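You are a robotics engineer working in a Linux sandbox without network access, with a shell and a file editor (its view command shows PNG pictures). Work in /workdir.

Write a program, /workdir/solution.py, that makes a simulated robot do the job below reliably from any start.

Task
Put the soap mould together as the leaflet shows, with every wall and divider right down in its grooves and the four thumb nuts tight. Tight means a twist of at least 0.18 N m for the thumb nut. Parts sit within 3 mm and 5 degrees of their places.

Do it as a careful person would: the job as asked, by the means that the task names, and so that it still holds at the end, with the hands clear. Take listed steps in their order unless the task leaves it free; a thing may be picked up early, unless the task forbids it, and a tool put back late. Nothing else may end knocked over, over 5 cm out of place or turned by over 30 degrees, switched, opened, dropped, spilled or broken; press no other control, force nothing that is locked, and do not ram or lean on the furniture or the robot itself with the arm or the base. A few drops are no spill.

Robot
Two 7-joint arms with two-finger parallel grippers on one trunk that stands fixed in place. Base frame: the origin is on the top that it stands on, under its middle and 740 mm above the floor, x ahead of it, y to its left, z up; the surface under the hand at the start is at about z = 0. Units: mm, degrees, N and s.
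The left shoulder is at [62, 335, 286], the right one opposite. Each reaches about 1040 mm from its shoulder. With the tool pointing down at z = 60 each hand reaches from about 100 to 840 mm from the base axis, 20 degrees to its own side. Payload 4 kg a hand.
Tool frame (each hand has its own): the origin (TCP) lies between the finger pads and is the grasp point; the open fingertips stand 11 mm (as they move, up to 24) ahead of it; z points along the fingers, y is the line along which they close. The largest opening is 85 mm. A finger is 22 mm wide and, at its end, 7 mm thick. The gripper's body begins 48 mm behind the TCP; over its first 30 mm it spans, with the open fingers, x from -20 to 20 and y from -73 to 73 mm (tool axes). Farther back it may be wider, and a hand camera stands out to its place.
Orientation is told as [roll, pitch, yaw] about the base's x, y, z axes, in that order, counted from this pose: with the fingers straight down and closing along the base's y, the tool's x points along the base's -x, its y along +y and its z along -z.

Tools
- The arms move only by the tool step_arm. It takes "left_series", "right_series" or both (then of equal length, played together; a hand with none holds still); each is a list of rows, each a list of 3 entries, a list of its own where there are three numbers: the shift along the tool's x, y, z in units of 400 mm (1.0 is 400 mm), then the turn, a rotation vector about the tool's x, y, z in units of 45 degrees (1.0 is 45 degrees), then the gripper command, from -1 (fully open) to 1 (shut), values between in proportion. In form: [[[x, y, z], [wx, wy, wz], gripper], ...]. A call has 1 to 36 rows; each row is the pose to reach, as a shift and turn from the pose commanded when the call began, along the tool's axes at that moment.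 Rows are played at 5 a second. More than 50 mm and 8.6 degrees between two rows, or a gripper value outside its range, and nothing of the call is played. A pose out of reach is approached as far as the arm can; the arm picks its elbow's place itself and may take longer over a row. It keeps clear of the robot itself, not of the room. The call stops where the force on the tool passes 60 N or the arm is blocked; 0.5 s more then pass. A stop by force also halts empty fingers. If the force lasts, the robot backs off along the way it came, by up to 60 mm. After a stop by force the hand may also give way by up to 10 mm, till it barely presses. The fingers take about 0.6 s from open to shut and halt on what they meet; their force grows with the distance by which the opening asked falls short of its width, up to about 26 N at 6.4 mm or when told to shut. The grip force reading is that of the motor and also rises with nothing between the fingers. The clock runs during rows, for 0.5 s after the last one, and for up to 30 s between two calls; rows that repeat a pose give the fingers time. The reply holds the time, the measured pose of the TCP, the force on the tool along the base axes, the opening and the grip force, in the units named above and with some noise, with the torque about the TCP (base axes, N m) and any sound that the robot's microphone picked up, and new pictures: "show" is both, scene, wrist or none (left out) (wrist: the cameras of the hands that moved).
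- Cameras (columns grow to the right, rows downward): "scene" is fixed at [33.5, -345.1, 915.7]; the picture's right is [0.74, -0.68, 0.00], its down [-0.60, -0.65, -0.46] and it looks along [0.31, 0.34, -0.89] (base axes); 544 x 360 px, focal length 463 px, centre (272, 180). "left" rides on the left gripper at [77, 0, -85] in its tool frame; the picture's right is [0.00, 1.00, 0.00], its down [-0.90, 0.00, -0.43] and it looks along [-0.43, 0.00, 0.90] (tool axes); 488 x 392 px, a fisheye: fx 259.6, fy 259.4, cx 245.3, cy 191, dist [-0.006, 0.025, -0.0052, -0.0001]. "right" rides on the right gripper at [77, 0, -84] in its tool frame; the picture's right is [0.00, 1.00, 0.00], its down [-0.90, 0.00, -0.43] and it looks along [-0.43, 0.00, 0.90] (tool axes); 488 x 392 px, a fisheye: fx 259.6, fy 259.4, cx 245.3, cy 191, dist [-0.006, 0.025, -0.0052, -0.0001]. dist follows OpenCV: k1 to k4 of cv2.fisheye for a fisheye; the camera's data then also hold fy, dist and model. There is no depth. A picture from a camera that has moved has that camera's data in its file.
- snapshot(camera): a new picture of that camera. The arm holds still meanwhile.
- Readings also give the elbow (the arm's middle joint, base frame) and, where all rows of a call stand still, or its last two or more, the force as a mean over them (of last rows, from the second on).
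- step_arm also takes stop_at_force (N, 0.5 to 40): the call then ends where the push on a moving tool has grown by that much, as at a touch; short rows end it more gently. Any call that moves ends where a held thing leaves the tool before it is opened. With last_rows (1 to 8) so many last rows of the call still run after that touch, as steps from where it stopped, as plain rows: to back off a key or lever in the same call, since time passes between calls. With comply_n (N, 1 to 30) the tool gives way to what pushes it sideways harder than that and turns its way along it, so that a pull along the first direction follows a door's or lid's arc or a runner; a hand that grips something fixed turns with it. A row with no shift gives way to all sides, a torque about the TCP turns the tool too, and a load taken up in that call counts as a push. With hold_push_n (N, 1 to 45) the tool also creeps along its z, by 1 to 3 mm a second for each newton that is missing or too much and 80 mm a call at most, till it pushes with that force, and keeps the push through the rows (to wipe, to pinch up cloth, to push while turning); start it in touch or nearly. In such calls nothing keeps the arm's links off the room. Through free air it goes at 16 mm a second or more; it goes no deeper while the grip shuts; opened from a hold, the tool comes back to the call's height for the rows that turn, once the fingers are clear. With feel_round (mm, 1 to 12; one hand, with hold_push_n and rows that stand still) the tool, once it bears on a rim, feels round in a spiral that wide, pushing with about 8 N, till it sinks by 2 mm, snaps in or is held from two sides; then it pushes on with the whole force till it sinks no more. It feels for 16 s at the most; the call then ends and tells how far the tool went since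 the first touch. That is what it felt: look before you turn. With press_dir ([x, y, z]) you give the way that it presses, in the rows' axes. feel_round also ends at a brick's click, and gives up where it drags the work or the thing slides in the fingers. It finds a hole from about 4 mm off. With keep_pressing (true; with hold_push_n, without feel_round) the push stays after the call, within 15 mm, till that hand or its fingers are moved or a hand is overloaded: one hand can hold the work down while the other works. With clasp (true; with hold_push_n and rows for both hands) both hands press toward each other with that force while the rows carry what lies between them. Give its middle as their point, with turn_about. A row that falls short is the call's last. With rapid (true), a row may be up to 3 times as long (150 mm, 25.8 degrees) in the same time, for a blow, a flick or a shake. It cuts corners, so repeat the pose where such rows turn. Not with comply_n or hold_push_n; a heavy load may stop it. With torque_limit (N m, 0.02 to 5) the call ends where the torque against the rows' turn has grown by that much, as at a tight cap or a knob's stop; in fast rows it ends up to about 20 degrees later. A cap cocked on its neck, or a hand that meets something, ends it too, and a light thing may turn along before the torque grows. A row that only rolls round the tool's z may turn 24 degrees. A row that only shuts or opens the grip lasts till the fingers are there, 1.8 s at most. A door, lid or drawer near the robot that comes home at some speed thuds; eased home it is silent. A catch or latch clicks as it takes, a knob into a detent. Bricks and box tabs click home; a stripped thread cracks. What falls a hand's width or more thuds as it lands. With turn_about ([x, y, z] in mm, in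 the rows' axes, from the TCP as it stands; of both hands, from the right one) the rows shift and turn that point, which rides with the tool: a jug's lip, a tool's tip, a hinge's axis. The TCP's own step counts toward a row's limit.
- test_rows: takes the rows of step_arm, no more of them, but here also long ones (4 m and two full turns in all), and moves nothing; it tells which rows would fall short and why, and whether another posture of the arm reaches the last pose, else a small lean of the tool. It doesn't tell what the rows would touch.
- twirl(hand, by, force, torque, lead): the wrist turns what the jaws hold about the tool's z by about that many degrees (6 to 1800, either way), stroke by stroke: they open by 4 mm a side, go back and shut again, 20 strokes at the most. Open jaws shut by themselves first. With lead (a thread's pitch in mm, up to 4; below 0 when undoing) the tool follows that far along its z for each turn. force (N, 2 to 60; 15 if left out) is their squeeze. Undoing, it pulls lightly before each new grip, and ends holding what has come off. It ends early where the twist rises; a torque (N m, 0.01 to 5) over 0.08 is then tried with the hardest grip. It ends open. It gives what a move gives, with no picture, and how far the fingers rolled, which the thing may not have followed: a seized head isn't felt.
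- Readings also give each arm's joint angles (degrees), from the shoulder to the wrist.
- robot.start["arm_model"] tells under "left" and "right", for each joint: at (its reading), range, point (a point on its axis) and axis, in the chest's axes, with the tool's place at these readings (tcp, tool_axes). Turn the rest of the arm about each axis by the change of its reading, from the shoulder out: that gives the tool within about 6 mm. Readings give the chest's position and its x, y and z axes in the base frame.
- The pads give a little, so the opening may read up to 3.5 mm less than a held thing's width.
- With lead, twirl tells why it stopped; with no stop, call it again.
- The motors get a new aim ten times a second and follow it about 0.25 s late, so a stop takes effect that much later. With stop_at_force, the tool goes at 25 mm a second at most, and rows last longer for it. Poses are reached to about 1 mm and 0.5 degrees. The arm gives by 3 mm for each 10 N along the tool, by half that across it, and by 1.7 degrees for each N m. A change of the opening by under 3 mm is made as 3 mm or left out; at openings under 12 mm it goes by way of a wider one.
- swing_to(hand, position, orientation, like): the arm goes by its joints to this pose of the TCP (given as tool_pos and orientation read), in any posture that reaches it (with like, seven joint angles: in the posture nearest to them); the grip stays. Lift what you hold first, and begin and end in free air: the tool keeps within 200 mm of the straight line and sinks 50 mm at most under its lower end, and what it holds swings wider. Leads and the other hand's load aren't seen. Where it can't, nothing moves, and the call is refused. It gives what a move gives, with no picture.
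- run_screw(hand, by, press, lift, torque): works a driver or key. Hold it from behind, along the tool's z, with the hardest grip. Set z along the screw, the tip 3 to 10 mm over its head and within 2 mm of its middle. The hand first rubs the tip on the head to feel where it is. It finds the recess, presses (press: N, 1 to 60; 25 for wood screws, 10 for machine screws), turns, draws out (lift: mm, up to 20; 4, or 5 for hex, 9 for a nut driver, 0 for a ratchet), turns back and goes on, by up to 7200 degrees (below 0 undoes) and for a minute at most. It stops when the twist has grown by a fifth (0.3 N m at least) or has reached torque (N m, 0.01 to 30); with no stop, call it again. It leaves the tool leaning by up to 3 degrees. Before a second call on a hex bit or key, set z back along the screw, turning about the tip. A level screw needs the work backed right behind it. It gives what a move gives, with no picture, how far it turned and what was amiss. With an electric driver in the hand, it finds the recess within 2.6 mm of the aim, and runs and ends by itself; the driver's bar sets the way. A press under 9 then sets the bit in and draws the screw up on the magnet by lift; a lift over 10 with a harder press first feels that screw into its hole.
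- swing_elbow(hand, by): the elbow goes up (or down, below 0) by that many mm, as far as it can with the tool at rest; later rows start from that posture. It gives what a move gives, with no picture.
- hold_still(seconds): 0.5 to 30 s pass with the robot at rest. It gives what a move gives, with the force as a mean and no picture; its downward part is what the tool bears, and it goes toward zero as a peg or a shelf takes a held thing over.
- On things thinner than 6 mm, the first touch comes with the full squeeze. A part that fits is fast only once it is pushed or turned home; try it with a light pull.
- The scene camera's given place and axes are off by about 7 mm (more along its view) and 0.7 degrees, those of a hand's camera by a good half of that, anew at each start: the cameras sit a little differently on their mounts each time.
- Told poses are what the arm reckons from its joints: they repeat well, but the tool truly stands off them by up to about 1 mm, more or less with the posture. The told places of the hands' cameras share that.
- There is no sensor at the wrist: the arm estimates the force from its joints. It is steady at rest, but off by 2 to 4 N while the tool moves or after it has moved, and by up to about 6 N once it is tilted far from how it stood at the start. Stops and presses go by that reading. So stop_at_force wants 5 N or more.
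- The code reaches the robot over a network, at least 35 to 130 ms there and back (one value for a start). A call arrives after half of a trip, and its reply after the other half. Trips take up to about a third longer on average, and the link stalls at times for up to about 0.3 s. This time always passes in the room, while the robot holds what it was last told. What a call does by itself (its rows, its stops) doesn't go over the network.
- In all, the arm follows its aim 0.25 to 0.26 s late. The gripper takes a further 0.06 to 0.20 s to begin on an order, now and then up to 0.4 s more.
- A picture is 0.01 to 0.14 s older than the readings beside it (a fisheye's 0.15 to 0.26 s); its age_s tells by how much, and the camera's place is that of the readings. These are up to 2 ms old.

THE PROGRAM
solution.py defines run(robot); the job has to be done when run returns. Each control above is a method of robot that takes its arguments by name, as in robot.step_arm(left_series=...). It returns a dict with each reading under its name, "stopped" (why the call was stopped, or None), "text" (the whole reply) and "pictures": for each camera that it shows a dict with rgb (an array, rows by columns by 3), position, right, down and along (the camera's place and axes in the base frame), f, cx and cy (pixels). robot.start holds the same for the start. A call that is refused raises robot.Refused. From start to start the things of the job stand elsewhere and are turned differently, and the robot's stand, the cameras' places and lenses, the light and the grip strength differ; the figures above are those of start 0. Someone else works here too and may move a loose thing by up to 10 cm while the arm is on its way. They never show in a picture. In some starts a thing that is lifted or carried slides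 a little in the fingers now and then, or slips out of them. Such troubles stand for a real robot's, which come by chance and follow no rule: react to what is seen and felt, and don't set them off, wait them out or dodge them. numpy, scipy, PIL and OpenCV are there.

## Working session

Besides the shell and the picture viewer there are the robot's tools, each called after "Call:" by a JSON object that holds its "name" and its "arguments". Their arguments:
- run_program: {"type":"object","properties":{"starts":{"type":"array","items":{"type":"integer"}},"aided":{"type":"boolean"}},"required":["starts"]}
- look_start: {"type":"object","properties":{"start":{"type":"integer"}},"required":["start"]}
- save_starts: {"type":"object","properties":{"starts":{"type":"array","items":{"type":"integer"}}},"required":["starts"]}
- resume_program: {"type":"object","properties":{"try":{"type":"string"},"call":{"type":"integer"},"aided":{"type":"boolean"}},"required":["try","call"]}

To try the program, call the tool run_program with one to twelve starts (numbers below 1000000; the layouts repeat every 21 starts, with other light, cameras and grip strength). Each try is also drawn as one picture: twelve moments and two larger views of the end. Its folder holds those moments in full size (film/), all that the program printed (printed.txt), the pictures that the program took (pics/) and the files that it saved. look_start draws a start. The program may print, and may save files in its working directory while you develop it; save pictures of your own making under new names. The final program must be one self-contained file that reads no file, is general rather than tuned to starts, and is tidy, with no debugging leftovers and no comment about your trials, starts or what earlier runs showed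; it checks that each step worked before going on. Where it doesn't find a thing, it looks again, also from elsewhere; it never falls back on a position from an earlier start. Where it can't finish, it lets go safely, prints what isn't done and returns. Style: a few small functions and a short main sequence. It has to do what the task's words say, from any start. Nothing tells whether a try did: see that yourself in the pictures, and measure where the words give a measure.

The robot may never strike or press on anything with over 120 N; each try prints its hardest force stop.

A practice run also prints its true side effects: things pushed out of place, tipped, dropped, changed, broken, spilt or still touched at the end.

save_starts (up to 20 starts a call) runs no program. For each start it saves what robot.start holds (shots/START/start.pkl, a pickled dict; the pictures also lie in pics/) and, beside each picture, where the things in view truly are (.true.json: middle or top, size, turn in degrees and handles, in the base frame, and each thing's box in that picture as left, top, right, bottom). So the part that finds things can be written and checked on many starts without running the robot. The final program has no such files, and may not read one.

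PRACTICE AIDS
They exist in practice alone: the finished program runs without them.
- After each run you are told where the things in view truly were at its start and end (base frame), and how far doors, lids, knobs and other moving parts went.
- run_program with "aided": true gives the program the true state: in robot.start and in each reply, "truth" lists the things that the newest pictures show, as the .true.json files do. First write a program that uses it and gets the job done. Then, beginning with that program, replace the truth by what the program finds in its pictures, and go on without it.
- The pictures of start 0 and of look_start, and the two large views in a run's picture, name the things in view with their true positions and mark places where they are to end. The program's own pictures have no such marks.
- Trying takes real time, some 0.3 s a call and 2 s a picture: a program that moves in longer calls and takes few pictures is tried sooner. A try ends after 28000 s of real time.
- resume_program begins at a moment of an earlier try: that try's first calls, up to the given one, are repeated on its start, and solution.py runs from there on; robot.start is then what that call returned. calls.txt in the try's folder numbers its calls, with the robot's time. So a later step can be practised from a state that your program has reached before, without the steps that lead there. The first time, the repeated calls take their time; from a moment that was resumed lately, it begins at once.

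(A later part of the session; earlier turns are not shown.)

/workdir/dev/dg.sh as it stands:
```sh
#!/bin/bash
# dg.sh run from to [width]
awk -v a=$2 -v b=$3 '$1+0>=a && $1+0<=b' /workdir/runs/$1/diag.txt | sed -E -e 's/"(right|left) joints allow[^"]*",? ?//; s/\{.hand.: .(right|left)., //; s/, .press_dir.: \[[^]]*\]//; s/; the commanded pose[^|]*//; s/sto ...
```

```bash
cd /workdir && for r in "145 short" "145 no.hand" "144 long.div" "129 fingers"; do set -- $r; n=$(grep -E "MISHAP.*$2" runs/021_start$1/diag.txt | head -1 | awk '{print $1}'); echo "== $1 $n"; dev/dg.sh 021_start$1 $((n-8)) $((n+16)) 170 | grep -vE "^ *[0-9]+ [0-9.]+ (mould|-> refine base|misfit)" | cut -c1-170; done
```

```text
== 145 241
 234 408.6 -> refine short divider [232, 234] q 0.97 moved [-0.7 0.2 0.9 0. 0.6 -0.1] T[-0.4 0.6 -0.9] dyaw -0 tilt 0
 234 408.6 -> misfit [-0.7 0.2 0.9 0. 0.6 -0.1]
 234 408.6 install short divider 2 setbacks 0
 234 408.6 pick short divider [ 450.4 -198.4 30. 1.1 0. ] 
 237 413.0 -> choose_pick right grip [17. 0. 22.6 0. 0. 0. ] roll 34 tilt 0
 241 419.4 -> refine short divider [239, 241] q 0.47 moved [ 0.1 0.1 0. -0. 0. -1.2] T[-0.3 -0.5 -0. ] dyaw 0 tilt 0
 241 419.4 -> search short divider [239, 241] [ 450.3 -198.8 30. -179.6 0. ] 0.51 [ 449.4 -197.2 30. -179.9 0. ] -0.42 cpu 1.6
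 241 419.4 -> refine short divider [239, 241] q 0.46 moved [ 0. -0.3 0. -0. 0. -0.5] T[-0.3 -0.5 -0. ] dyaw 0 tilt 0
 241 419.4 MISHAP in relocate the short divider is not where it was
 242 423.0 install short divider 2 setbacks 1
 242 423.0 look_around short divider [ 450.4 -198.4 30. -178.9 0. ]
 250 431.6 -> search short divider [244, 246] [ 450.5 -198.5 30. 0.3 0. ] 0.64 cpu 2.4
 250 431.6 pick short divider [ 450.5 -198.5 30. 0.3 0. ] 
 251 431.6 -> choose_pick right grip [17. 0. 22.6 0. 0. 0. ] roll 34 tilt 0
 255 438.6 -> refine short divider [253, 255] q 0.94 moved [-0.1 0.6 -0. -0. 0. -0.1] T[-0.7 0.1 0. ] dyaw -0 tilt 0
 255 438.6 -> relocate [ 450.7 -199.1 30. -179.7 0. ] T[-0.7 0.1 0. ] dyaw -0 tilt 0
 256 438.6 -> choose_pick right grip [17. 0. 22.6 0. 0. 0. ] roll 34 tilt 0
== 145 500
 495 1067.8 -> refine thumb nut [493, 495] q 0.89 moved [-0.2 -0.5 -4.2 -0.7 -0.3 0. ] T[ 0.5 -0.5 -0.8] dyaw 0 tilt 0
 495 1067.8 -> misfit [-0.2 -0.5 -4.2 -0.7 -0.3 0. ]
 495 1067.8 start_nut 2
 495 1067.8 install thumb nut 2 setbacks 0
 495 1067.8 pick thumb nut [249.1 250.6 17. -99.6 2.6] fallen
 496 1067.8 -> choose_pick right grip [ 0. 0. 17.7 0. 0. 0. ] roll 53 tilt 3
 500 1074.3 -> refine thumb nut [498, 500] q 0.67 moved [ 3.3 -0.9 0.8 -10.4 -19.6 12.9] T[ 3.1 0.6 -0.7] dyaw 0 tilt 0
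 500 1074.3 -> search thumb nut [498, 500] [ 245.6 248.7 14.8 -141.9 17.7] 0.72 [310.1 236.3 44.9 27.7 80.7] 0.44 cpu 1.8
 500 1074.3 -> refine thumb nut [498, 500] q 0.65 moved [ 0.4 0.5 2.6 1.1 -0.9 -0.4] T[ 2.7 1.5 -0.4] dyaw 0 tilt 0
 500 1074.3 -> refine thumb nut [498, 500] q 0.74 moved [ 1.4 -3.1 2.1 9.8 2.4 3.5] T[-0.1 10.9 43.6] dyaw 0 tilt 0
 500 1074.3 -> relocate [308.1 242.1 51.4 31. 107.4] T[ 1.9 6.9 40.6] dyaw 0 tilt 0 cpu 3.2
 500 1074.3 MISHAP in choose_pick no hand can get at the thumb nut
 501 1078.7 start_nut 2
 501 1078.7 install thumb nut 2 setbacks 1
 501 1078.7 look_around thumb nut [308.1 242.1 51.4 31. 107.4]
 510 1094.2 -> search thumb nut [504, 506] [ 248.6 249.6 16.8 -132.2 4.3] 0.69 cpu 3.0
 510 1094.2 pick thumb nut [ 248.6 249.6 16.8 -132.2 4.3] fallen
 512 1099.2 -> choose_pick right grip [ 0. 0. 20.7 0. 0. 0. ] roll -51 tilt 4
 516 1106.7 -> refine thumb nut [514, 516] q 0.95 moved [ -0.7 0.5 1.3 4. 3.8 -23.1] T[ 0.6 -0.6 -1. ] dyaw 0 tilt 0
 516 1106.7 -> relocate [248.8 250.2 17. -65.4 0. ] T[ 0.2 -0.2 -0. ] dyaw 0 tilt 0
== 144 151
 146 271.8 -> refine end wall [144, 146] q 0.81 moved [-0.2 0.1 1.1 -0. -0.2 -0.1] T[ 0.6 0.4 -1.1] dyaw -0 tilt 0
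 146 271.8 -> misfit [-0.2 0.1 1.1 -0. -0.2 -0.1]
 146 271.8 install long divider 1 setbacks 0
 146 271.8 pick long divider [ 280.1 425.6 30. -179.8 0. ] 
 147 271.8 -> choose_pick left grip [-3.3 0. 22.4 0. -8. 0. ] roll 14 tilt 8
 151 279.4 -> refine long divider [149, 151] q 0.61 moved [ 0.1 0.8 0. -0. 0. -0.1] T[-0. 0.2 -0. ] dyaw -0 tilt 0
 151 279.4 -> search long divider [149, 151] [279.9 424.7 30. 0.2 0. ] 0.61 [ 408.1 427.7 30. -179.4 0. ] -0.08 cpu 1.7
 151 279.4 -> refine long divider [149, 151] q 0.61 moved [ 0.1 0.1 0. 0. -0. -0.2] T[-0. 0.2 -0. ] dyaw -0 tilt 0
 151 279.4 MISHAP in relocate the long divider is not where it was
 152 283.1 install long divider 1 setbacks 1
 152 283.1 look_around long divider [ 280.1 425.6 30. -179.8 0. ]
 160 291.8 -> search long divider [154, 156] [ 280. 425.2 30. -179.8 0. ] 0.50 cpu 2.5
 160 291.8 pick long divider [ 280. 425.2 30. -179.8 0. ] 
 161 291.8 -> choose_pick left grip [-3.3 0. 22.4 0. -8. 0. ] roll 14 tilt 8
 165 298.9 -> refine long divider [163, 165] q 0.68 moved [ 0.1 0.4 -0. -0. 0. -0.1] T[0.1 0.2 0. ] dyaw -0 tilt 0
 165 298.9 -> search long divider [163, 165] [ 279.4 424.8 30. -179.8 0. ] 0.66 [408.6 422.1 30. 179. 0. ] -0.14 cpu 1.6
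 165 298.9 -> refine long divider [163, 165] q 0.69 moved [-0.5 0. -0. -0. 0. -0.1] T[0.2 0.2 0. ] dyaw -0 tilt 0
 165 298.9 -> relocate [ 279.8 424.8 30. -179.9 0. ] T[0.2 0.2 0. ] dyaw -0 tilt 0 cpu 2.6
 166 298.9 -> choose_pick left grip [-3.3 0. 22.4 0. -8. 0. ] roll 14 tilt 8
== 129 334
 328 567.4 -> refine thumb nut [326, 328] q 0.87 moved [ 1.9 0. 2. -11.2 -18. 20.9] T[-0.1 -0.8 -0.3] dyaw 0 tilt 0
 328 567.4 -> relocate [141.9 208.9 17. 4.2 0. ] T[ 0.1 -0.9 -0. ] dyaw 0 tilt 0
 329 567.4 -> choose_pick right grip [ 0. 0. 17.7 0. 0. 0. ] roll -72 tilt 0
 334 576.6 MISHAP in grasp the fingers did not get round the thumb nut
 335 577.7 start_nut 4
 335 577.7 install thumb nut 4 setbacks 1
 335 577.7 pick thumb nut [141.9 208.9 17. -10.8 0. ] fallen
 336 577.7 -> choose_pick right grip [ 0. 0. 17.7 0. 0. 0. ] roll -72 tilt 0
 340 582.3 -> refine thumb nut [338, 340] q 0.98 moved [30.2 3.8 -0. 0.6 -1.7 9.2] T[-0.3 -1. 0. ] dyaw 0 tilt 0
 340 582.3 -> relocate [172.1 207. 17. -1.4 0. ] T[-0.1 -1. -0. ] dyaw 0 tilt 0
 341 582.3 -> choose_pick right grip [ 0. 0. 17.7 0. 0. 0. ] roll -85 tilt 0
 345 588.2 -> refine thumb nut [343, 345] q 0.98 moved [-0.4 0.1 0.8 0.9 -1. -2.6] T[ 0.3 -1.1 -0.8] dyaw 0 tilt 0
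 345 588.2 -> relocate [172. 207.1 17. -4. 0. ] T[ 0. -1.1 -0. ] dyaw 0 tilt 0
 346 588.2 -> choose_pick right grip [ 0. 0. 17.7 0. 0. 0. ] roll -82 tilt 0
 350 595.8 -> grasp width 27.3 off [ 0.1 0. 0.3 0. -0. 0. ]
```

```bash
cd /workdir && wc -l src/*.py && cat src/g_steps.py
```

```text
   77 src/a_geometry.py
  190 src/b_shapes.py
  312 src/c_vision.py
  143 src/d_hand.py
  199 src/e_bench.py
  141 src/f_plan.py
  333 src/g_steps.py
 1395 total
# ---------------------------------------------------------------- handling the parts

def inspect(bench, hand, pose):
    """Two pictures of what the tool would hold at this pose. The hand ends a little way back from there."""
    hover, other = pose @ at(z=-HOVER), bench.other(hand)
    above = raised(at(z=25) @ hover, 140)
    sides = above @ np.array([at(y=45), at(y=-45)])
    gaps = clearance(gripper(hand.width).boxes, sides, [(gripper(other.opening), other.pose)])
    hand.approach(sides[(hand.strain(sides).clip(0, 20) - gaps.clip(0, 50)).argmin()])
    aside = hand.look()
    hand.move(above, hover)
    return [aside, hand.look()]


def grasp(hand, part, grip, width):
    """Goes in from a little way back and shuts the fingers on the part."""
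    goal = part.pose @ grip
    hand.move(goal @ at(z=5 - HOVER))
    if hand.creep(goal, step=4, force=9) < 3:
        hand.open(0)
    if hand.width or abs(hand.opening - width) > (2.5 if width < 10 else 4):
        hand.open(width + ROOM)
        hand.move(goal @ at(z=-HOVER))
        raise Mishap(f"the fingers did not get round the {part.shape.name}")
    hand.part, hand.misses = part, 0
    hand.grip = grip @ twist(untwist(inv(goal) @ hand.pose) * [1, 0, 1, 0, 1, 0])


def pick(bench, part, slots):
    """Looks at the part from close by, once more if another grip then suits better, and picks it up."""
    seen_by = []
    for _ in range(5):
        hand, grip, width = choose_pick(bench, part, slots)
        hand.width, hover = width + ROOM, part.pose @ grip @ at(z=-HOVER)
        if seen_by[-2:] == [hand, hand]:
            hand.travel(hover)
        if seen_by[-1:] == [hand] and norm(untwist(inv(hand.pose) @ hover)) < 18:
            grasp(hand, part, grip, width)
            hand.lift(ENTRY[part.shape] / 2 + 10, step=8)
            hand.rise()
            return hand
        relocate(bench, part, inspect(bench, hand, part.pose @ grip))
        check_loose(bench, part)
        seen_by.append(hand)
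    raise Mishap(f"the {part.shape.name} does not show clearly")


def set_down(bench, hand):
    """Stands the held part on the board: upright or, a nut that is held nearly upside down, on its side."""
    part, pose = hand.part, choose_spot(bench, hand)
    hand.travel(at(z=25) @ pose)
    hand.creep(at(z=-3) @ pose, force=6)
    hand.let_go()
    part.fallen = True
    hand.move(at(z=10) @ hand.aim @ at(z=-30))
    hand.rise()
    return part


def hand_over(bench, giver, slots):
    """Passes the part to the other hand, which takes it in a better grip."""
    taker, part = bench.other(giver), giver.part
    meeting, grip, width = choose_meeting(bench, giver, slots)
    giver.travel(meeting)
    try:
        taker.width = width + ROOM + 6
        views = inspect(bench, taker, part.pose @ grip)
        giver.open(0)
        part.pose, quality = refine(part.shape, part.pose, views, [(gripper(giver.opening), giver.pose)], (3, 3, 3, 5, 3, 5))
        if quality < 0.45:
            raise Mishap(f"the {part.shape.name} does not show clearly")
        grasp(taker, part, grip, width)
        giver.let_go()
    finally:
        idle = taker if giver.part else giver
        idle.move(idle.aim @ at(z=-70))
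        idle.park()
    return taker


def measure_grip(hand, view):
    """Measures how the part sits in the fingers, which centre it. A plate, seen edge on, hardly shows how deep it sits."""
    shape, before = hand.part.shape, view.tool @ inv(hand.grip)
    thick = shape not in DIVIDERS
    pose, quality = refine(shape, before, [view], [], (hand.misses * thick, 0.7, 4 * thick, 0, 2 * hand.misses * thick, 0.5) if shape is not NUT else (hand.misses, 1, 4, 1, 3, 0))
    change = untwist(inv(before) @ pose)
    change[1:3] *= 0.3, shape is NUT or quality > 0.6 and (hand.misses > 0 or change[2] < -7)
    if quality > 0.5:
        hand.grip = inv(twist(change)) @ hand.grip


def lead_in(hand, home):
    """Dips one end of a plate into its groove, wiggles it to the groove's end and lowers the other end, which then has room."""
    length, _, height = hand.part.shape.size
    stages = [(-1.8, 0, 22, 1), (-1.8, 0, -5, 1), (-0.5, 1, -5, 1), (0.5, -1, -5, 1), (1.3, 0, -5, 1), (1.3, 0, -5, 0), (0, 0, -5, 0)]
    ways = []
    for end in (1, -1):
        corner, slope = at(end * length / 2, 0, -height / 2), end * np.degrees(14 / length)
        poses = [at(end * x, y, ENTRY[hand.part.shape] + z) @ corner @ turned(y=share * slope) @ inv(corner) for x, y, z, share in stages]
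        ways.append(home @ poses @ hand.grip)
    start, dip, *slide = min(ways, key=lambda way: hand.strain(way[0]))
    hand.travel(start)
    short = hand.creep(dip)
    hand.creep(*at(z=short) @ slide, step=1, force=15)


def work_in(hand, goal):
    """Lowers the held part to the goal, feeling round for the way in where it catches. Tells how far above the goal it ends."""
    shape, heights = hand.part.shape, [np.inf, np.inf]
    past_catches = 12 if shape in (*DIVIDERS, BAR) else 1.5
    for force in (7, 12):
        if heights[1] > 1.5:
            hand.creep(at(z=-6) @ goal, force=force)
            heights[1] = (hand.pose - goal)[2, 3]
    while past_catches < heights[-1] < heights[-2] - 1.5:
        hand.play([hand.aim] * 3, hold_push_n=8, feel_round=3 - (shape in DIVIDERS), press_dir=(-hand.pose[2, :3]).tolist())
        heights.append((hand.pose - goal)[2, 3])
    return heights[-1]


def put(bench, hand, seat):
    """Lines the held part up over its seat, lowers it into the grooves or onto the rods, and lets go."""
    def above(height):
        return at(z=height) @ bench.mould.pose @ seat @ hand.grip

    shape, entry = hand.part.shape, ENTRY[hand.part.shape]
    for floor in (CARRY_Z, 0):
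        hand.travel(raised(above(entry + 25), floor))
        view = hand.look()
        follow_mould(bench, [view], bench.solids(bench.mould))
        measure_grip(hand, view)
    if shape in WALLS + DIVIDERS:
        lead_in(hand, bench.mould.pose @ seat)
    else:
        hand.travel(above(entry + 20))
    if work_in(hand, above(0)) > (4.5 if shape is NUT else 12):
        hand.misses += 1
        hand.move(above(entry + 20))
        raise Mishap(f"the {shape.name} did not go in")
    hand.part.fallen = True
    hand.let_go()
    hand.lift(45)


def straighten(bench, hand, seat):
    """Shuts the fingers on a long wall that leans, which stands it upright, and pushes it down."""
    poses = bench.mould.pose @ seat @ np.array([at(x, 0, 26, yaw) @ DOWN for x, yaw in product((25, -25), (0, 180))])
    pose, hand.width = poses[effort(hand, poses).argmin()], 48
    hand.travel(at(z=45) @ pose)
    if hand.creep(pose, step=4, force=9) < 10:
        hand.open(0)
        hand.creep(at(z=-6) @ hand.aim, force=10)
        hand.let_go()
    hand.lift(45)


def misfit(bench, hand, part, seat):
    """How far the part is off its seat (shift and turn), as seen from above, once no long wall leans."""
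    for _ in range(3):
        views = inspect(bench, hand, bench.mould.pose @ seat @ hand.grip)
        follow_mould(bench, views, [])
        if part.shape is NUT or (wall := leaning_wall(bench, views)) is None:
            break
        straighten(bench, hand, wall)
    else:
        raise Mishap("a long wall does not stay upright")
    home = bench.mould.pose @ seat
    spread = (1.5, 1, 4, 2, 2, 0) if part.shape is NUT else (1.5, 1, 4, 0, 150 / part.shape.size[0], 0.7)
    part.pose, quality = refine(part.shape, np.array([home, at(z=(part.pose - home)[2, 3]) @ home]), views, bench.solids(part), spread)
    if quality < 0.4:
        part.lost = True
        raise Mishap(f"the {part.shape.name} is not in its place")
    return untwist(inv(home) @ part.pose)


def press_down(hand, part, home):
    """Pushes the part's ends down in turn with the shut fingers, and tells whether both are felt to be right down."""
    length, width, height = part.shape.size
    hand.open(0)
    ends, down = [(x, 0, height / 2) for x in (length / 3, -length / 3)], []
    for top, floor in 2 * sorted(zip(apply(part.pose, ends), apply(home, ends)[:, 2]), key=lambda end: -end[0][2]):
        if down[-2:] != [True, True]:
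            pose = at(*top - apply(hand.aim, [0, 0, fingertips(0)])) @ hand.aim
            hand.move(raised(pose, hand.aim[2, 3]), at(z=10) @ pose)
            hand.creep(at(z=floor - top[2] - 6) @ pose, force=14)
            down.append(apply(hand.pose, [[x, 0, fingertips(0)] for x in (-11, 11)])[:, 2].min() < floor + 1.5)
            hand.move(at(z=25) @ pose)
    hand.width = width + ROOM
    return all(down[-2:])


def check_seated(bench, hand, part, seat):
    """Makes sure that the part is in its place and right down, pressing it down if it does not look so."""
    felt_down = False
    for may_press in (True, False):
        off = misfit(bench, hand, part, seat)
        if np.hypot(off[0] / 1.5, off[1]) > 2.8 or abs(off[5]) > 3:
            raise Mishap(f"the {part.shape.name} is not in its place")
        if part.shape is NUT:
            if -7.5 < off[2] < 3.5:  # one that is upside down slides past the thread's start
                return
            break
        if felt_down or off[2] + abs(np.radians(off[4])) * part.shape.size[0] / 4 < 2:
            return
        felt_down = may_press and press_down(hand, part, bench.mould.pose @ seat)
    raise Mishap(f"the {part.shape.name} is not right down")


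def install(bench, shape, slots):
    """Puts one part of this shape into one of the slots."""
    hand = next((hand for hand in bench.hands if hand.part), None) or pick(bench, seek(bench, shape), slots)
    for _ in range(4):
        if hand.misses < 2 and (seat := choose_seat(bench, hand, slots)) is not None:
            break
        stands = shape is NUT or shape not in DIVIDERS and tilt(hand.grip @ DOWN) < 45
        hand = pick(bench, set_down(bench, hand), slots) if stands else hand_over(bench, hand, slots)
    else:
        raise Mishap(f"the {shape.name} is not held in a grip that suits")
    part = hand.part
    put(bench, hand, seat)
    check_seated(bench, hand, part, seat)
    part.seat = seat
    return part


def reach_nut(bench, nut):
    """Puts open fingers round a nut that is on its rod. Gives the hand, and how far the nut has gone down the thread."""
    for hand in filter(Hand.twisted, bench.hands):
        hand.park()
    poses = bench.mould.pose @ nut.seat @ NUT.twins @ nut_grip()
    costs = [crowding(poses, 27, bench.solids(nut), effort(hand, poses) + abs(hand.roll(poses)) / 60) for hand in bench.hands]
    if not (best := best_in_reach(bench, bench.hands, poses, costs)):
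        raise Mishap("no hand can get at the rod")
    hand, i = best
    hand.width, hand.grip = 27 + ROOM, NUT.twins[i] @ nut_grip()
    depth = np.clip(-misfit(bench, hand, nut, nut.seat)[2], 0, THREAD)
    if hand.creep(at(z=-depth) @ bench.mould.pose @ nut.seat @ hand.grip, step=4, force=9) > 3:
        raise Mishap("the fingers did not get round the thumb nut")
    return hand, depth


def twirl(hand, angle, torque=TORQUE):
    """Turns the nut clockwise and the open hand back. Tells how far it went, and whether the nut resisted with that torque."""
    start = hand.aim
    stopped = hand.read(hand.robot.twirl(hand=hand.side, by=angle, lead=PITCH, torque=torque))
    rolled, back = hand.reply["fingers rolled"], at(*(hand.pose - start)[:3, 3]) @ start
    if hand.opening < 30 or norm((hand.pose - start)[:2, 3]) > 4 or hand.twisted():
        hand.width = hand.opening
        raise Mishap(f"the {hand.side} hand did not stay on the thumb nut")
    hand.unwind()
    hand.move(back)
    return rolled, "torque asked for" in str(stopped)


def start_nut(bench, shape, slots):
    """Puts a nut on a rod and runs it down to just short of the bar, which one nut alone would lever up."""
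    nut = next((part for part in bench.parts if part.seat is not None and not part.lost), None) or install(bench, shape, slots)
    hand, depth = reach_nut(bench, nut)
    left = 360 * (THREAD - 1 - depth * (depth > 2.5)) / PITCH
    for _ in range(6):
        if left > 90:
            rolled, tight = twirl(hand, min(left, 600))
            left = 0 if tight else left - rolled
    hand.lift(45)
    if misfit(bench, hand, nut, nut.seat)[2] > -THREAD / 2:
        raise Mishap("the thumb nut has not gone down its thread")
    return nut


def tighten(bench, nut):
    """Turns a nut until it has twice resisted with the torque asked, and checks that it is down on the bar."""
    hand, _ = reach_nut(bench, nut)
    torque = max(TORQUE - 0.03 * bench.setbacks, 0.21)  # weak fingers slip before they reach the full torque
    resisted = (twirl(hand, 600, torque)[1] for _ in range(6))
    tight = any(resisted) and any(resisted)
    hand.lift(45)
    if misfit(bench, hand, nut, nut.seat)[2] > 2.5 - THREAD or not tight:
        raise Mishap("the thumb nut is not tight")


# ---------------------------------------------------------------- the job

class Unfinished(Exception):
    """A step failed too often."""


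def persist(bench, step, *arguments, tries=12):
    """Does a step, and after a mishap does it again."""
    for bench.setbacks in range(tries):
        try:
            for hand in bench.hands:
                hand.rise(CARRY_Z * bool(bench.setbacks))
            return step(bench, *arguments)
        except (Mishap, ValueError, bench.hands[0].robot.Refused) as trouble:  # ValueError: pictures with nothing to go by
            print("Setback:", trouble)
    raise Unfinished


def clear_hands(bench):
    for hand in bench.hands:
        if hand.part:
            set_down(bench, hand)
    for hand in bench.hands:
        hand.park()


def assemble(bench, left):
    """Works through the leaflet's steps, striking off what is done."""
    for shape, slots in left.items():
        while slots:
            part = persist(bench, start_nut if shape is NUT else install, shape, slots)
            bench.parts.remove(part)
            slots[:] = [slot for slot in slots if distance(slot, part.seat) > 20]
            if shape is NUT:
                bench.nuts.append(part)
            else:
                bench.mould.shape.take_in(shape, part.seat)
    for nut in reversed(bench.nuts):
        persist(bench, tighten, nut)
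        bench.tightened += 1


def run(robot):
    bench, left = Bench(robot), {shape: list(slots) for shape, slots in STEPS}
    try:
        persist(bench, take_stock)
        assemble(bench, left)
        print("The mould is together and its nuts are tight.")
    except Unfinished:
        missing = [f"{len(slots)} x {shape.name}" for shape, slots in left.items() if slots]
        print("Not done. Still to fit:", ", ".join(missing) or "nothing", "- nuts still to tighten:", len(RODS) - bench.tightened)
    with suppress(Unfinished):
        persist(bench, clear_hands, tries=4)
```

```bash
cd /workdir && cat src/e_bench.py && cat src/d_hand.py
```

```text
# ---------------------------------------------------------------- knowing what is where

class Bench:
    """The two hands, and what has been seen of the board, the mould, the loose parts and the nuts that are screwed on."""

    def __init__(self, robot):
        self.hands = Hand(robot, "left"), Hand(robot, "right")
        self.board, self.mould, self.stands, self.parts, self.nuts = None, Thing(mould_base(), None), [], [], []
        self.setbacks, self.tightened = 0, 0

    def other(self, hand):
        return self.hands[hand is self.hands[0]]

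    def solids(self, but=None):
        nuts = [Thing(NUT, self.mould.pose @ nut.seat @ at(z=1 - THREAD)) for nut in self.nuts if nut is not but]
        return [thing for thing in (TABLE, self.board, self.mould, *self.stands, *self.parts, *nuts) if thing is not but and not thing.lost]

    def covers(self, poses):
        """Which poses lie on the board, or on the table beside it or in front of it."""
        return (abs(apply(inv(at(x=-75) @ self.board.pose), poses[:, :3, 3])) < self.board.shape.size / 2 + 70)[:, :2].all(1)


def look_from(bench, hand, poses):
    bench.other(hand).park()
    hand.width = hand.width if hand.part else 85.0
    views = []
    for pose in poses:
        hand.approach(pose)
        views.append(hand.look())
    return views


def survey(bench):
    """Pictures of the whole bench from above, from other places after a setback."""
    views = []
    for hand, rows in zip(bench.hands, (range(120, 481, 90), range(30, -331, -90))):
        shift = RANDOM.uniform(-1, 1, 4) * [20, 40, 30, 25] * bool(bench.setbacks)
        stops = [at(*shift + [325 + 75 * (-1) ** i * hand.sense, y, 280, 180]) @ DOWN for i, y in enumerate(rows)]
        views += look_from(bench, hand, stops)
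        if hand.board_tint is None:
            hand.board_tint = board_tint(views[-len(stops):])
    return views


def look_around(bench, thing):
    """Pictures of the place where the thing was last seen, from several sides."""
    x, y = thing.pose[:2, 3]
    hand = min(bench.hands, key=lambda hand: (hand.part is None, (y - 100) * -hand.sense))
    stops = [at(max(x + dx, 250), y + dy, 240, 180) @ DOWN for dx, dy in ((-110, -90), (10, -70), (10, 70), (-110, 90))]
    return look_from(bench, hand, stops[::hand.sense])


def find_mould(bench, views):
    """Searches the pictures for the mould, which looks much the same turned end for end."""
    mould, spread = bench.mould, np.array([10, 10, 0, 0, 0, 4])
    found = search(mould.shape, views, [], np.tile(at(z=RIM_Z), (3000, 1, 1)), spread, bench.covers)
    if not found or found[0][1] < 0:
        raise Mishap("the mould is not in sight")
    before = np.eye(4) if mould.pose is None else mould.pose
    mould.pose = min(found[0][0] @ mould.shape.twins, key=lambda T: abs(heading(inv(before) @ T)))


def calibrate(bench, hand):
    """Finds how the camera sits on its mount, from pictures of the base with the wrist turned several ways."""
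    mould, stops = bench.mould, []
    for roll, y, z in ((-60, 20, 190), (0, 90, 150), (60, 0, 150), (120, 40, 190)):
        above = at(mould.pose[0, 3], mould.pose[1, 3] + y * hand.sense, z)
        stops.append(above @ turned(z=hand.facing(above @ DOWN) - roll * hand.sense) @ DOWN)
    views = look_from(bench, hand, stops)
    hand.mount = np.eye(4)
    pose = fit(mould.shape, mould.pose, views, (20, 20, 0, 0, 0, 10), reaches=(12, 8, 5, 3, 2, 1.5), calibrate=True)[0]
    if min(fit(mould.shape, pose, [view], np.zeros(6), reaches=[1.5])[1] for view in views) < 0.75:
        hand.mount = np.eye(4)
        raise Mishap("the pictures of the base do not agree")
    mould.pose = pose


def follow_mould(bench, views, solids):
    """Measures the mould's place anew. If these pictures do not show where it went, looks for it, and the step begins again."""
    mould = bench.mould
    pose, quality = fit(mould.shape, mould.pose, views, (3, 3, 0, 0, 0, 1), solids, (6, 4, 3, 2, 1.5))
    around = mould.pose @ np.array([at(x, y) for x, y in product(range(-70, 71, 35), repeat=2)])
    if quality < 0.6 and (wider := refine(mould.shape, around, views, solids, (10, 10, 0, 0, 0, 4)))[1] > quality + 0.1:
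        pose, quality = wider
    if quality < (0.42 if distance(pose, mould.pose) < 5 else 0.62):
        find_mould(bench, survey(bench) if bench.setbacks % 2 else look_around(bench, mould))
        raise Mishap("the mould was not where it had been")
    mould.pose = pose


def right_way_up(shape, T, before):
    """Nothing lands upside down and on edge. A wall or bar that lies on its side is taken not to have swung end for end."""
    if shape not in (*WALLS, BAR):
        return T @ turned(x=180) if shape in DIVIDERS and T[2, 2] < -0.7 else T
    return max(T, T @ turned(y=180), key=lambda P: P[2, 2] + 0.7 * P[:3, 0] @ before[:3, 0])


def find_parts(bench, shape, views, count):
    """Up to count parts of this shape that are not known yet: as they were laid out or, failing that, fallen."""
    found = []
    for fallen in (False, True)[shape is NUT:]:
        if len(found) < count:
            stances = tumbled(shape) if fallen else standing(shape)
            poses = search(shape, views, bench.solids() + found, *stances, bench.covers, count - len(found))
            found += [Thing(shape, T, fallen) for T, score in poses if score > 0.1]
    return found


def take_stock(bench):
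    """Finds the board, the base and the parts, and calibrates both cameras."""
    for hand in bench.hands:
        hand.unwind()
    views = survey(bench)
    bench.board = find_board(views)
    find_mould(bench, views)
    for hand in bench.hands[::-1]:
        hand.bound = bench.board.pose[0, 3] + bench.board.shape.size[:2].min() / 2 + 30
        calibrate(bench, hand)
    bench.parts = []
    for shape, slots in STEPS:
        bench.parts += find_parts(bench, shape, views, len(slots))
    bench.stands = [Thing(stand(p.shape), p.pose) for p in bench.parts if p.shape in (*DIVIDERS, BAR) and not p.fallen]


def seek(bench, shape):
    """A part of this shape. One that is lost is looked for where it was last seen, and then everywhere."""
    lost = [part for part in bench.parts if part.lost]
    known = [part for part in bench.parts if part.shape is shape and not part.lost]
    if known and not lost:
        return known[0]
    follow_mould(bench, look_around(bench, bench.mould), [])  # so that nothing in the mould is taken for a loose part
    bench.parts = [part for part in bench.parts if not part.lost]
    found = find_parts(bench, shape, look_around(bench, lost[0]), 1) if lost else []
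    found = found or find_parts(bench, shape, survey(bench), 1)
    if not found:
        raise Mishap(f"no {shape.name} is in sight")
    if lost:
        found[0].pose = right_way_up(shape, found[0].pose, lost[0].pose)
    bench.parts.insert(0, found[0])
    return RANDOM.choice(found + known * (bench.setbacks > 3))


def settle(shape, T, views, solids):
    """Lays a part that is nearly level quite level, on what is under it, if the pictures bear that out."""
    up = np.eye(3)[abs(T[2, :3]).argmax()] * np.sign(T[2, :3])
    level = T @ twist(np.r_[0, 0, 0, np.degrees(np.cross(up, T[2, :3]))])
    level = level @ twist(np.r_[0, 0, 0, np.degrees(np.cross(up, level[2, :3]))])
    floor = min((0, BOARD_Z, RIM_Z - 6, RIM_Z), key=lambda z: abs(z - shape.lowest(level)))
    free = 1 - abs(up)
    level, quality = fit(shape, at(z=floor - shape.lowest(level)) @ level, views, np.r_[3 * free, 2 - 2 * free], solids, (6, 4, 3, 2, 1.5))
    return level if quality > fit(shape, T, views, np.zeros(6), solids, [1.5])[1] - 0.06 else T


def measure(shape, T, views, solids, spread):
    """Like refine, but also tries the part with its notches or its collar on the other side, if it could lie that way."""
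    T, quality = refine(shape, T, views, solids, np.r_[4, spread[1:]])
    if shape is BAR or shape in DIVIDERS and abs(T[2, 2]) > 0.7:
        return T, quality
    other, other_quality = fit(shape, T @ at(z=5 * (shape is NUT)) @ turned(x=180), views, np.minimum(spread, 3), solids)
    lead = marks_seen(shape, other, views, solids) - marks_seen(shape, T, views, solids)
    if shape is NUT:  # from above, a nut that is upside down looks much like one that has sunk into the board
        lead += 250 * (other_quality - quality) + 8 * np.diff(clearance(shape.boxes, np.array([T, other]), solids).clip(-4, 0))[0]
    return other if lead > 3 else T, max(quality, other_quality)


def relocate(bench, part, views):
    """Measures a loose part's pose from close by, also if it has been shifted."""
    (shape, before), solids = part, bench.solids(part)
    stances, spread = tumbled(shape) if part.fallen else standing(shape)
    ways = [measure(shape, before, views, solids, spread)]
    if ways[0][1] < 0.7:
        stances[::2] = at(*-before[:2, 3]) @ before
        found = search(shape, views, solids, stances, spread, lambda poses: distance(poses, before) < 130, 2, [before])
        ways += [measure(shape, T, views, solids, spread) for T, score in found if score > 0]
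    pose, quality = max(ways, key=lambda way: way[1])
    if quality < 0.62 - 0.02 * bench.setbacks:
        part.lost = True
        raise Mishap(f"the {shape.name} is not where it was")
    pose = right_way_up(shape, pose, before)
    part.pose = settle(shape, pose, views, solids) if part.fallen else pose


def check_loose(bench, part):
    """A nut that is on a rod may have taken the thread, and would lift the mould. It is left where it is."""
    for slot in dict(STEPS)[NUT]:
        if part.shape is NUT and tilt(part.pose) < 45 and distance(bench.mould.pose @ slot @ at(z=-2), part.pose) < 6.5:
            part.seat = slot
            raise Mishap("the thumb nut is on a rod already")


def leaning_wall(bench, views):
    """The seat of a long wall that leans outward in its groove, if one does."""
    base, foot = [(mould_base(), bench.mould.pose)], at(y=-7, z=-25)
    leans = np.array([foot @ turned(x=angle) @ inv(foot) for angle in (0, 1.5, *np.arange(4.5, 18, 1.5))])
    for seat in (seat for shape, seat in bench.mould.shape.members if shape is LONG_WALL):
        scores = likeness(LONG_WALL, bench.mould.pose @ seat @ leans, views, [view.depths(base) for view in views], 1.5, 250)
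        if scores[2:].max() > scores[:2].max() + 0.07:
            return seat
    return None
# ---------------------------------------------------------------- moving a hand

class Mishap(Exception):
    """A step did not work, and is to be tried again."""


class Hand:
    """An arm with its gripper and camera. While it holds a part, grip is the tool's pose in that part's axes."""

    def __init__(self, robot, side):
        self.robot, self.side, self.sense = robot, side, 1 if side == "left" else -1
        self.shoulder = np.add(robot.start["chest position"], robot.start["arm_model"][side]["point"][1])
        self.rest = at(380, 460 * self.sense, 280, 180) @ DOWN
        self.width, self.part, self.grip, self.misses = 85.0, None, None, 0
        self.mount, self.board_tint, self.bound = np.eye(4), None, np.inf
        self.read(robot.start)
        self.camera = inv(self.pose) @ camera_pose(robot.start["pictures"][side])

    def read(self, reply):
        """Takes in a reply, and tells why the call was stopped, if it was."""
        self.pose = at(*reply[self.side + "_tool_pos"])
        self.pose[:3, :3] = Rotation.from_euler("xyz", reply[self.side + "_orientation"], degrees=True).as_matrix() @ DOWN[:3, :3]
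        self.opening, self.joints = reply[self.side + "_width"], np.array(reply[self.side + "_joint angles"])
        self.aim, self.reply = self.pose, reply
        if part := self.part:
            part.pose = self.pose @ inv(self.grip)
            if self.opening < 1.5:
                self.part, part.lost = None, True
                raise Mishap(f"the {part.shape.name} slipped out of the fingers")
        return reply["stopped"]

    def rows(self, poses):
        rows, last = [], np.zeros(3)
        for T in poses:
            shift, turn = np.split(untwist(inv(self.aim) @ T), 2)
            last = min(turn, turn - 360 * turn / (norm(turn) + 1e-9), key=lambda t: norm(t - last))
            rows.append([(shift / 400).tolist(), (last / 45).tolist(), 1 - 2 * self.width / 85])
        return {self.side + "_series": rows}

    def play(self, poses, **options):
        """Runs through the poses, and tells whether it got to the last one."""
        for i in range(0, len(poses), 36):
            stopped = self.read(self.robot.step_arm(**self.rows(poses[i:i + 36]), **options))
            lag = untwist(inv(self.pose) @ poses[i:i + 36][-1])
            if stopped or "out of reach" in self.reply["text"] or norm(lag) > 8:
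                return False
            self.aim = self.pose @ twist(0.7 * lag)
        return True

    def wrist(self, T):
        return T[..., :3, 3] - WRIST * T[..., :3, 2] - self.shoulder

    def facing(self, T):
        """The tool's heading with the wrist in the middle of its range, where the camera faces outward."""
        return np.degrees(np.arctan2(self.wrist(T)[..., 1], self.wrist(T)[..., 0])) + 185 - 10 * self.sense

    def roll(self, T):
        return (self.facing(T) - heading(T @ DOWN) + 180) % 360 - 180

    def strain(self, poses):
        """How awkward each pose is to come down to: 0 at ease, infinite out of reach."""
        stretch = abs(norm([self.wrist(poses), self.wrist(raised(poses, CARRY_Z))], axis=-1) - 483).max(0)
        roll, slant, wrist = abs(self.roll(poses)), tilt(poses @ DOWN), (self.wrist(poses) + self.shoulder)[..., :2]
        room = np.minimum(wrist[..., 0] - 20, norm(wrist - self.shoulder[:2] * [1, -1], axis=-1) - 110)  # from the trunk and the other shoulder
        room = np.where(wrist[..., 0] - HOVER * poses[..., 0, 2] < self.bound, room, 0)  # beyond the board there may be furniture
        cost = np.maximum(stretch - 195, 0) / 8 + np.maximum(roll - 110, 0) / 12 + slant / 15 + np.maximum(100 - room, 0) / 20
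        return np.where((stretch < 227) & (roll < 155) & (slant < 75) & (room > 0), cost, np.inf)

    def twisted(self):
        """Whether the upper arm has rolled so far that it may run into its stop."""
        return abs(self.joints[2]) > 105

    def path(self, goals, step=45.0):
        """Short steps from the present aim through the goals, which keep the wrist within its range."""
        courses = [np.r_[T[:3, 3], lean(T), self.facing(T) - self.roll(T)] for T in (self.aim, *goals)]
        poses = []
        for a, b in zip(courses, courses[1:]):
            count = int(np.ceil(max(norm((b - a)[:3]) / step, (norm((b - a)[3:6]) + abs(b - a)[6]) / 8.2) - 1e-6))
            poses += [twist(c[:6]) @ turned(z=c[6]) @ DOWN for c in np.linspace(a, b, count + 1)[1:]]
        return poses or [goals[-1]]

    def route(self, goal):
        """The way to the goal: over the top of everything, unless the goal is close by."""
        if norm(untwist(inv(self.aim) @ goal)[[0, 1, 3, 4, 5]]) < 12:
            return [goal]
        return [raised(self.aim, CARRY_Z), raised(goal, CARRY_Z), goal]

    def can_reach(self, goal, *further):
        poses = self.path([*self.route(goal), *further])
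        rows = self.rows(poses)[self.side + "_series"][::-(len(poses) // 36 + 1)][::-1]
        return "every row is in reach" in self.robot.test_rows(**{self.side + "_series": rows})["text"]

    def move(self, *goals):
        if not self.play([*self.path(goals), goals[-1]]):
            raise Mishap(f"the {self.side} hand did not get where it should")

    def travel(self, goal):
        self.move(*self.route(goal))

    def approach(self, goal):
        """Travels as near to the goal as the arm reaches."""
        if not self.play(self.path(self.route(goal))) and self.reply["stopped"]:
            raise Mishap(f"the {self.side} arm met something")

    def creep(self, *goals, step=2, force=7):
        """Moves slowly until the last goal or a touch, and tells how far short of that goal it is."""
        self.play(self.path(goals, step), stop_at_force=force)
        return distance(self.pose, goals[-1])

    def unwind(self):
        """Turns the wrist to the middle of its range."""
        wound = self.sense * self.joints[6]
        self.play([self.aim @ turned(z=angle) for angle in np.linspace(0, -wound, int(abs(wound) / 8) + 2)])

    def open(self, width):
        self.width = min(width, 85.0)
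        self.play([self.aim])

    def let_go(self):
        self.part = None
        self.open(self.opening + ROOM)

    def lift(self, height, step=45.0):
        self.play(self.path([at(z=height) @ self.aim], step))

    def rise(self, height=CARRY_Z):
        """Goes straight up or, where the robot itself is in the way, up and toward the middle of the bench."""
        if self.pose[2, 3] < height - 5 and not self.play(self.path([raised(self.aim, height)])):
            inward = [400, 0] - self.pose[:2, 3]
            self.move(raised(at(*60 * inward / norm(inward)) @ self.aim, height))

    def look(self):
        self.play([self.aim], show="wrist")
        self.aim = self.pose @ twist(untwist(inv(self.pose) @ self.aim).clip(-0.4, 0.4))
        return View(self.reply["pictures"][self.side], self)

    def park(self):
        """Goes out of the other hand's way, and out of any twisted posture that the arm has drifted into."""
        if distance(self.pose, self.rest) > 10:
            self.rise()
            arrived = self.play(self.path(self.route(self.rest)))
            if not arrived or abs(self.joints - EASY_POSTURE).max() > 95:
                self.read(self.robot.swing_to(hand=self.side, position=self.rest[:3, 3].tolist(), orientation=[0, 0, 180], like=EASY_POSTURE))
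```

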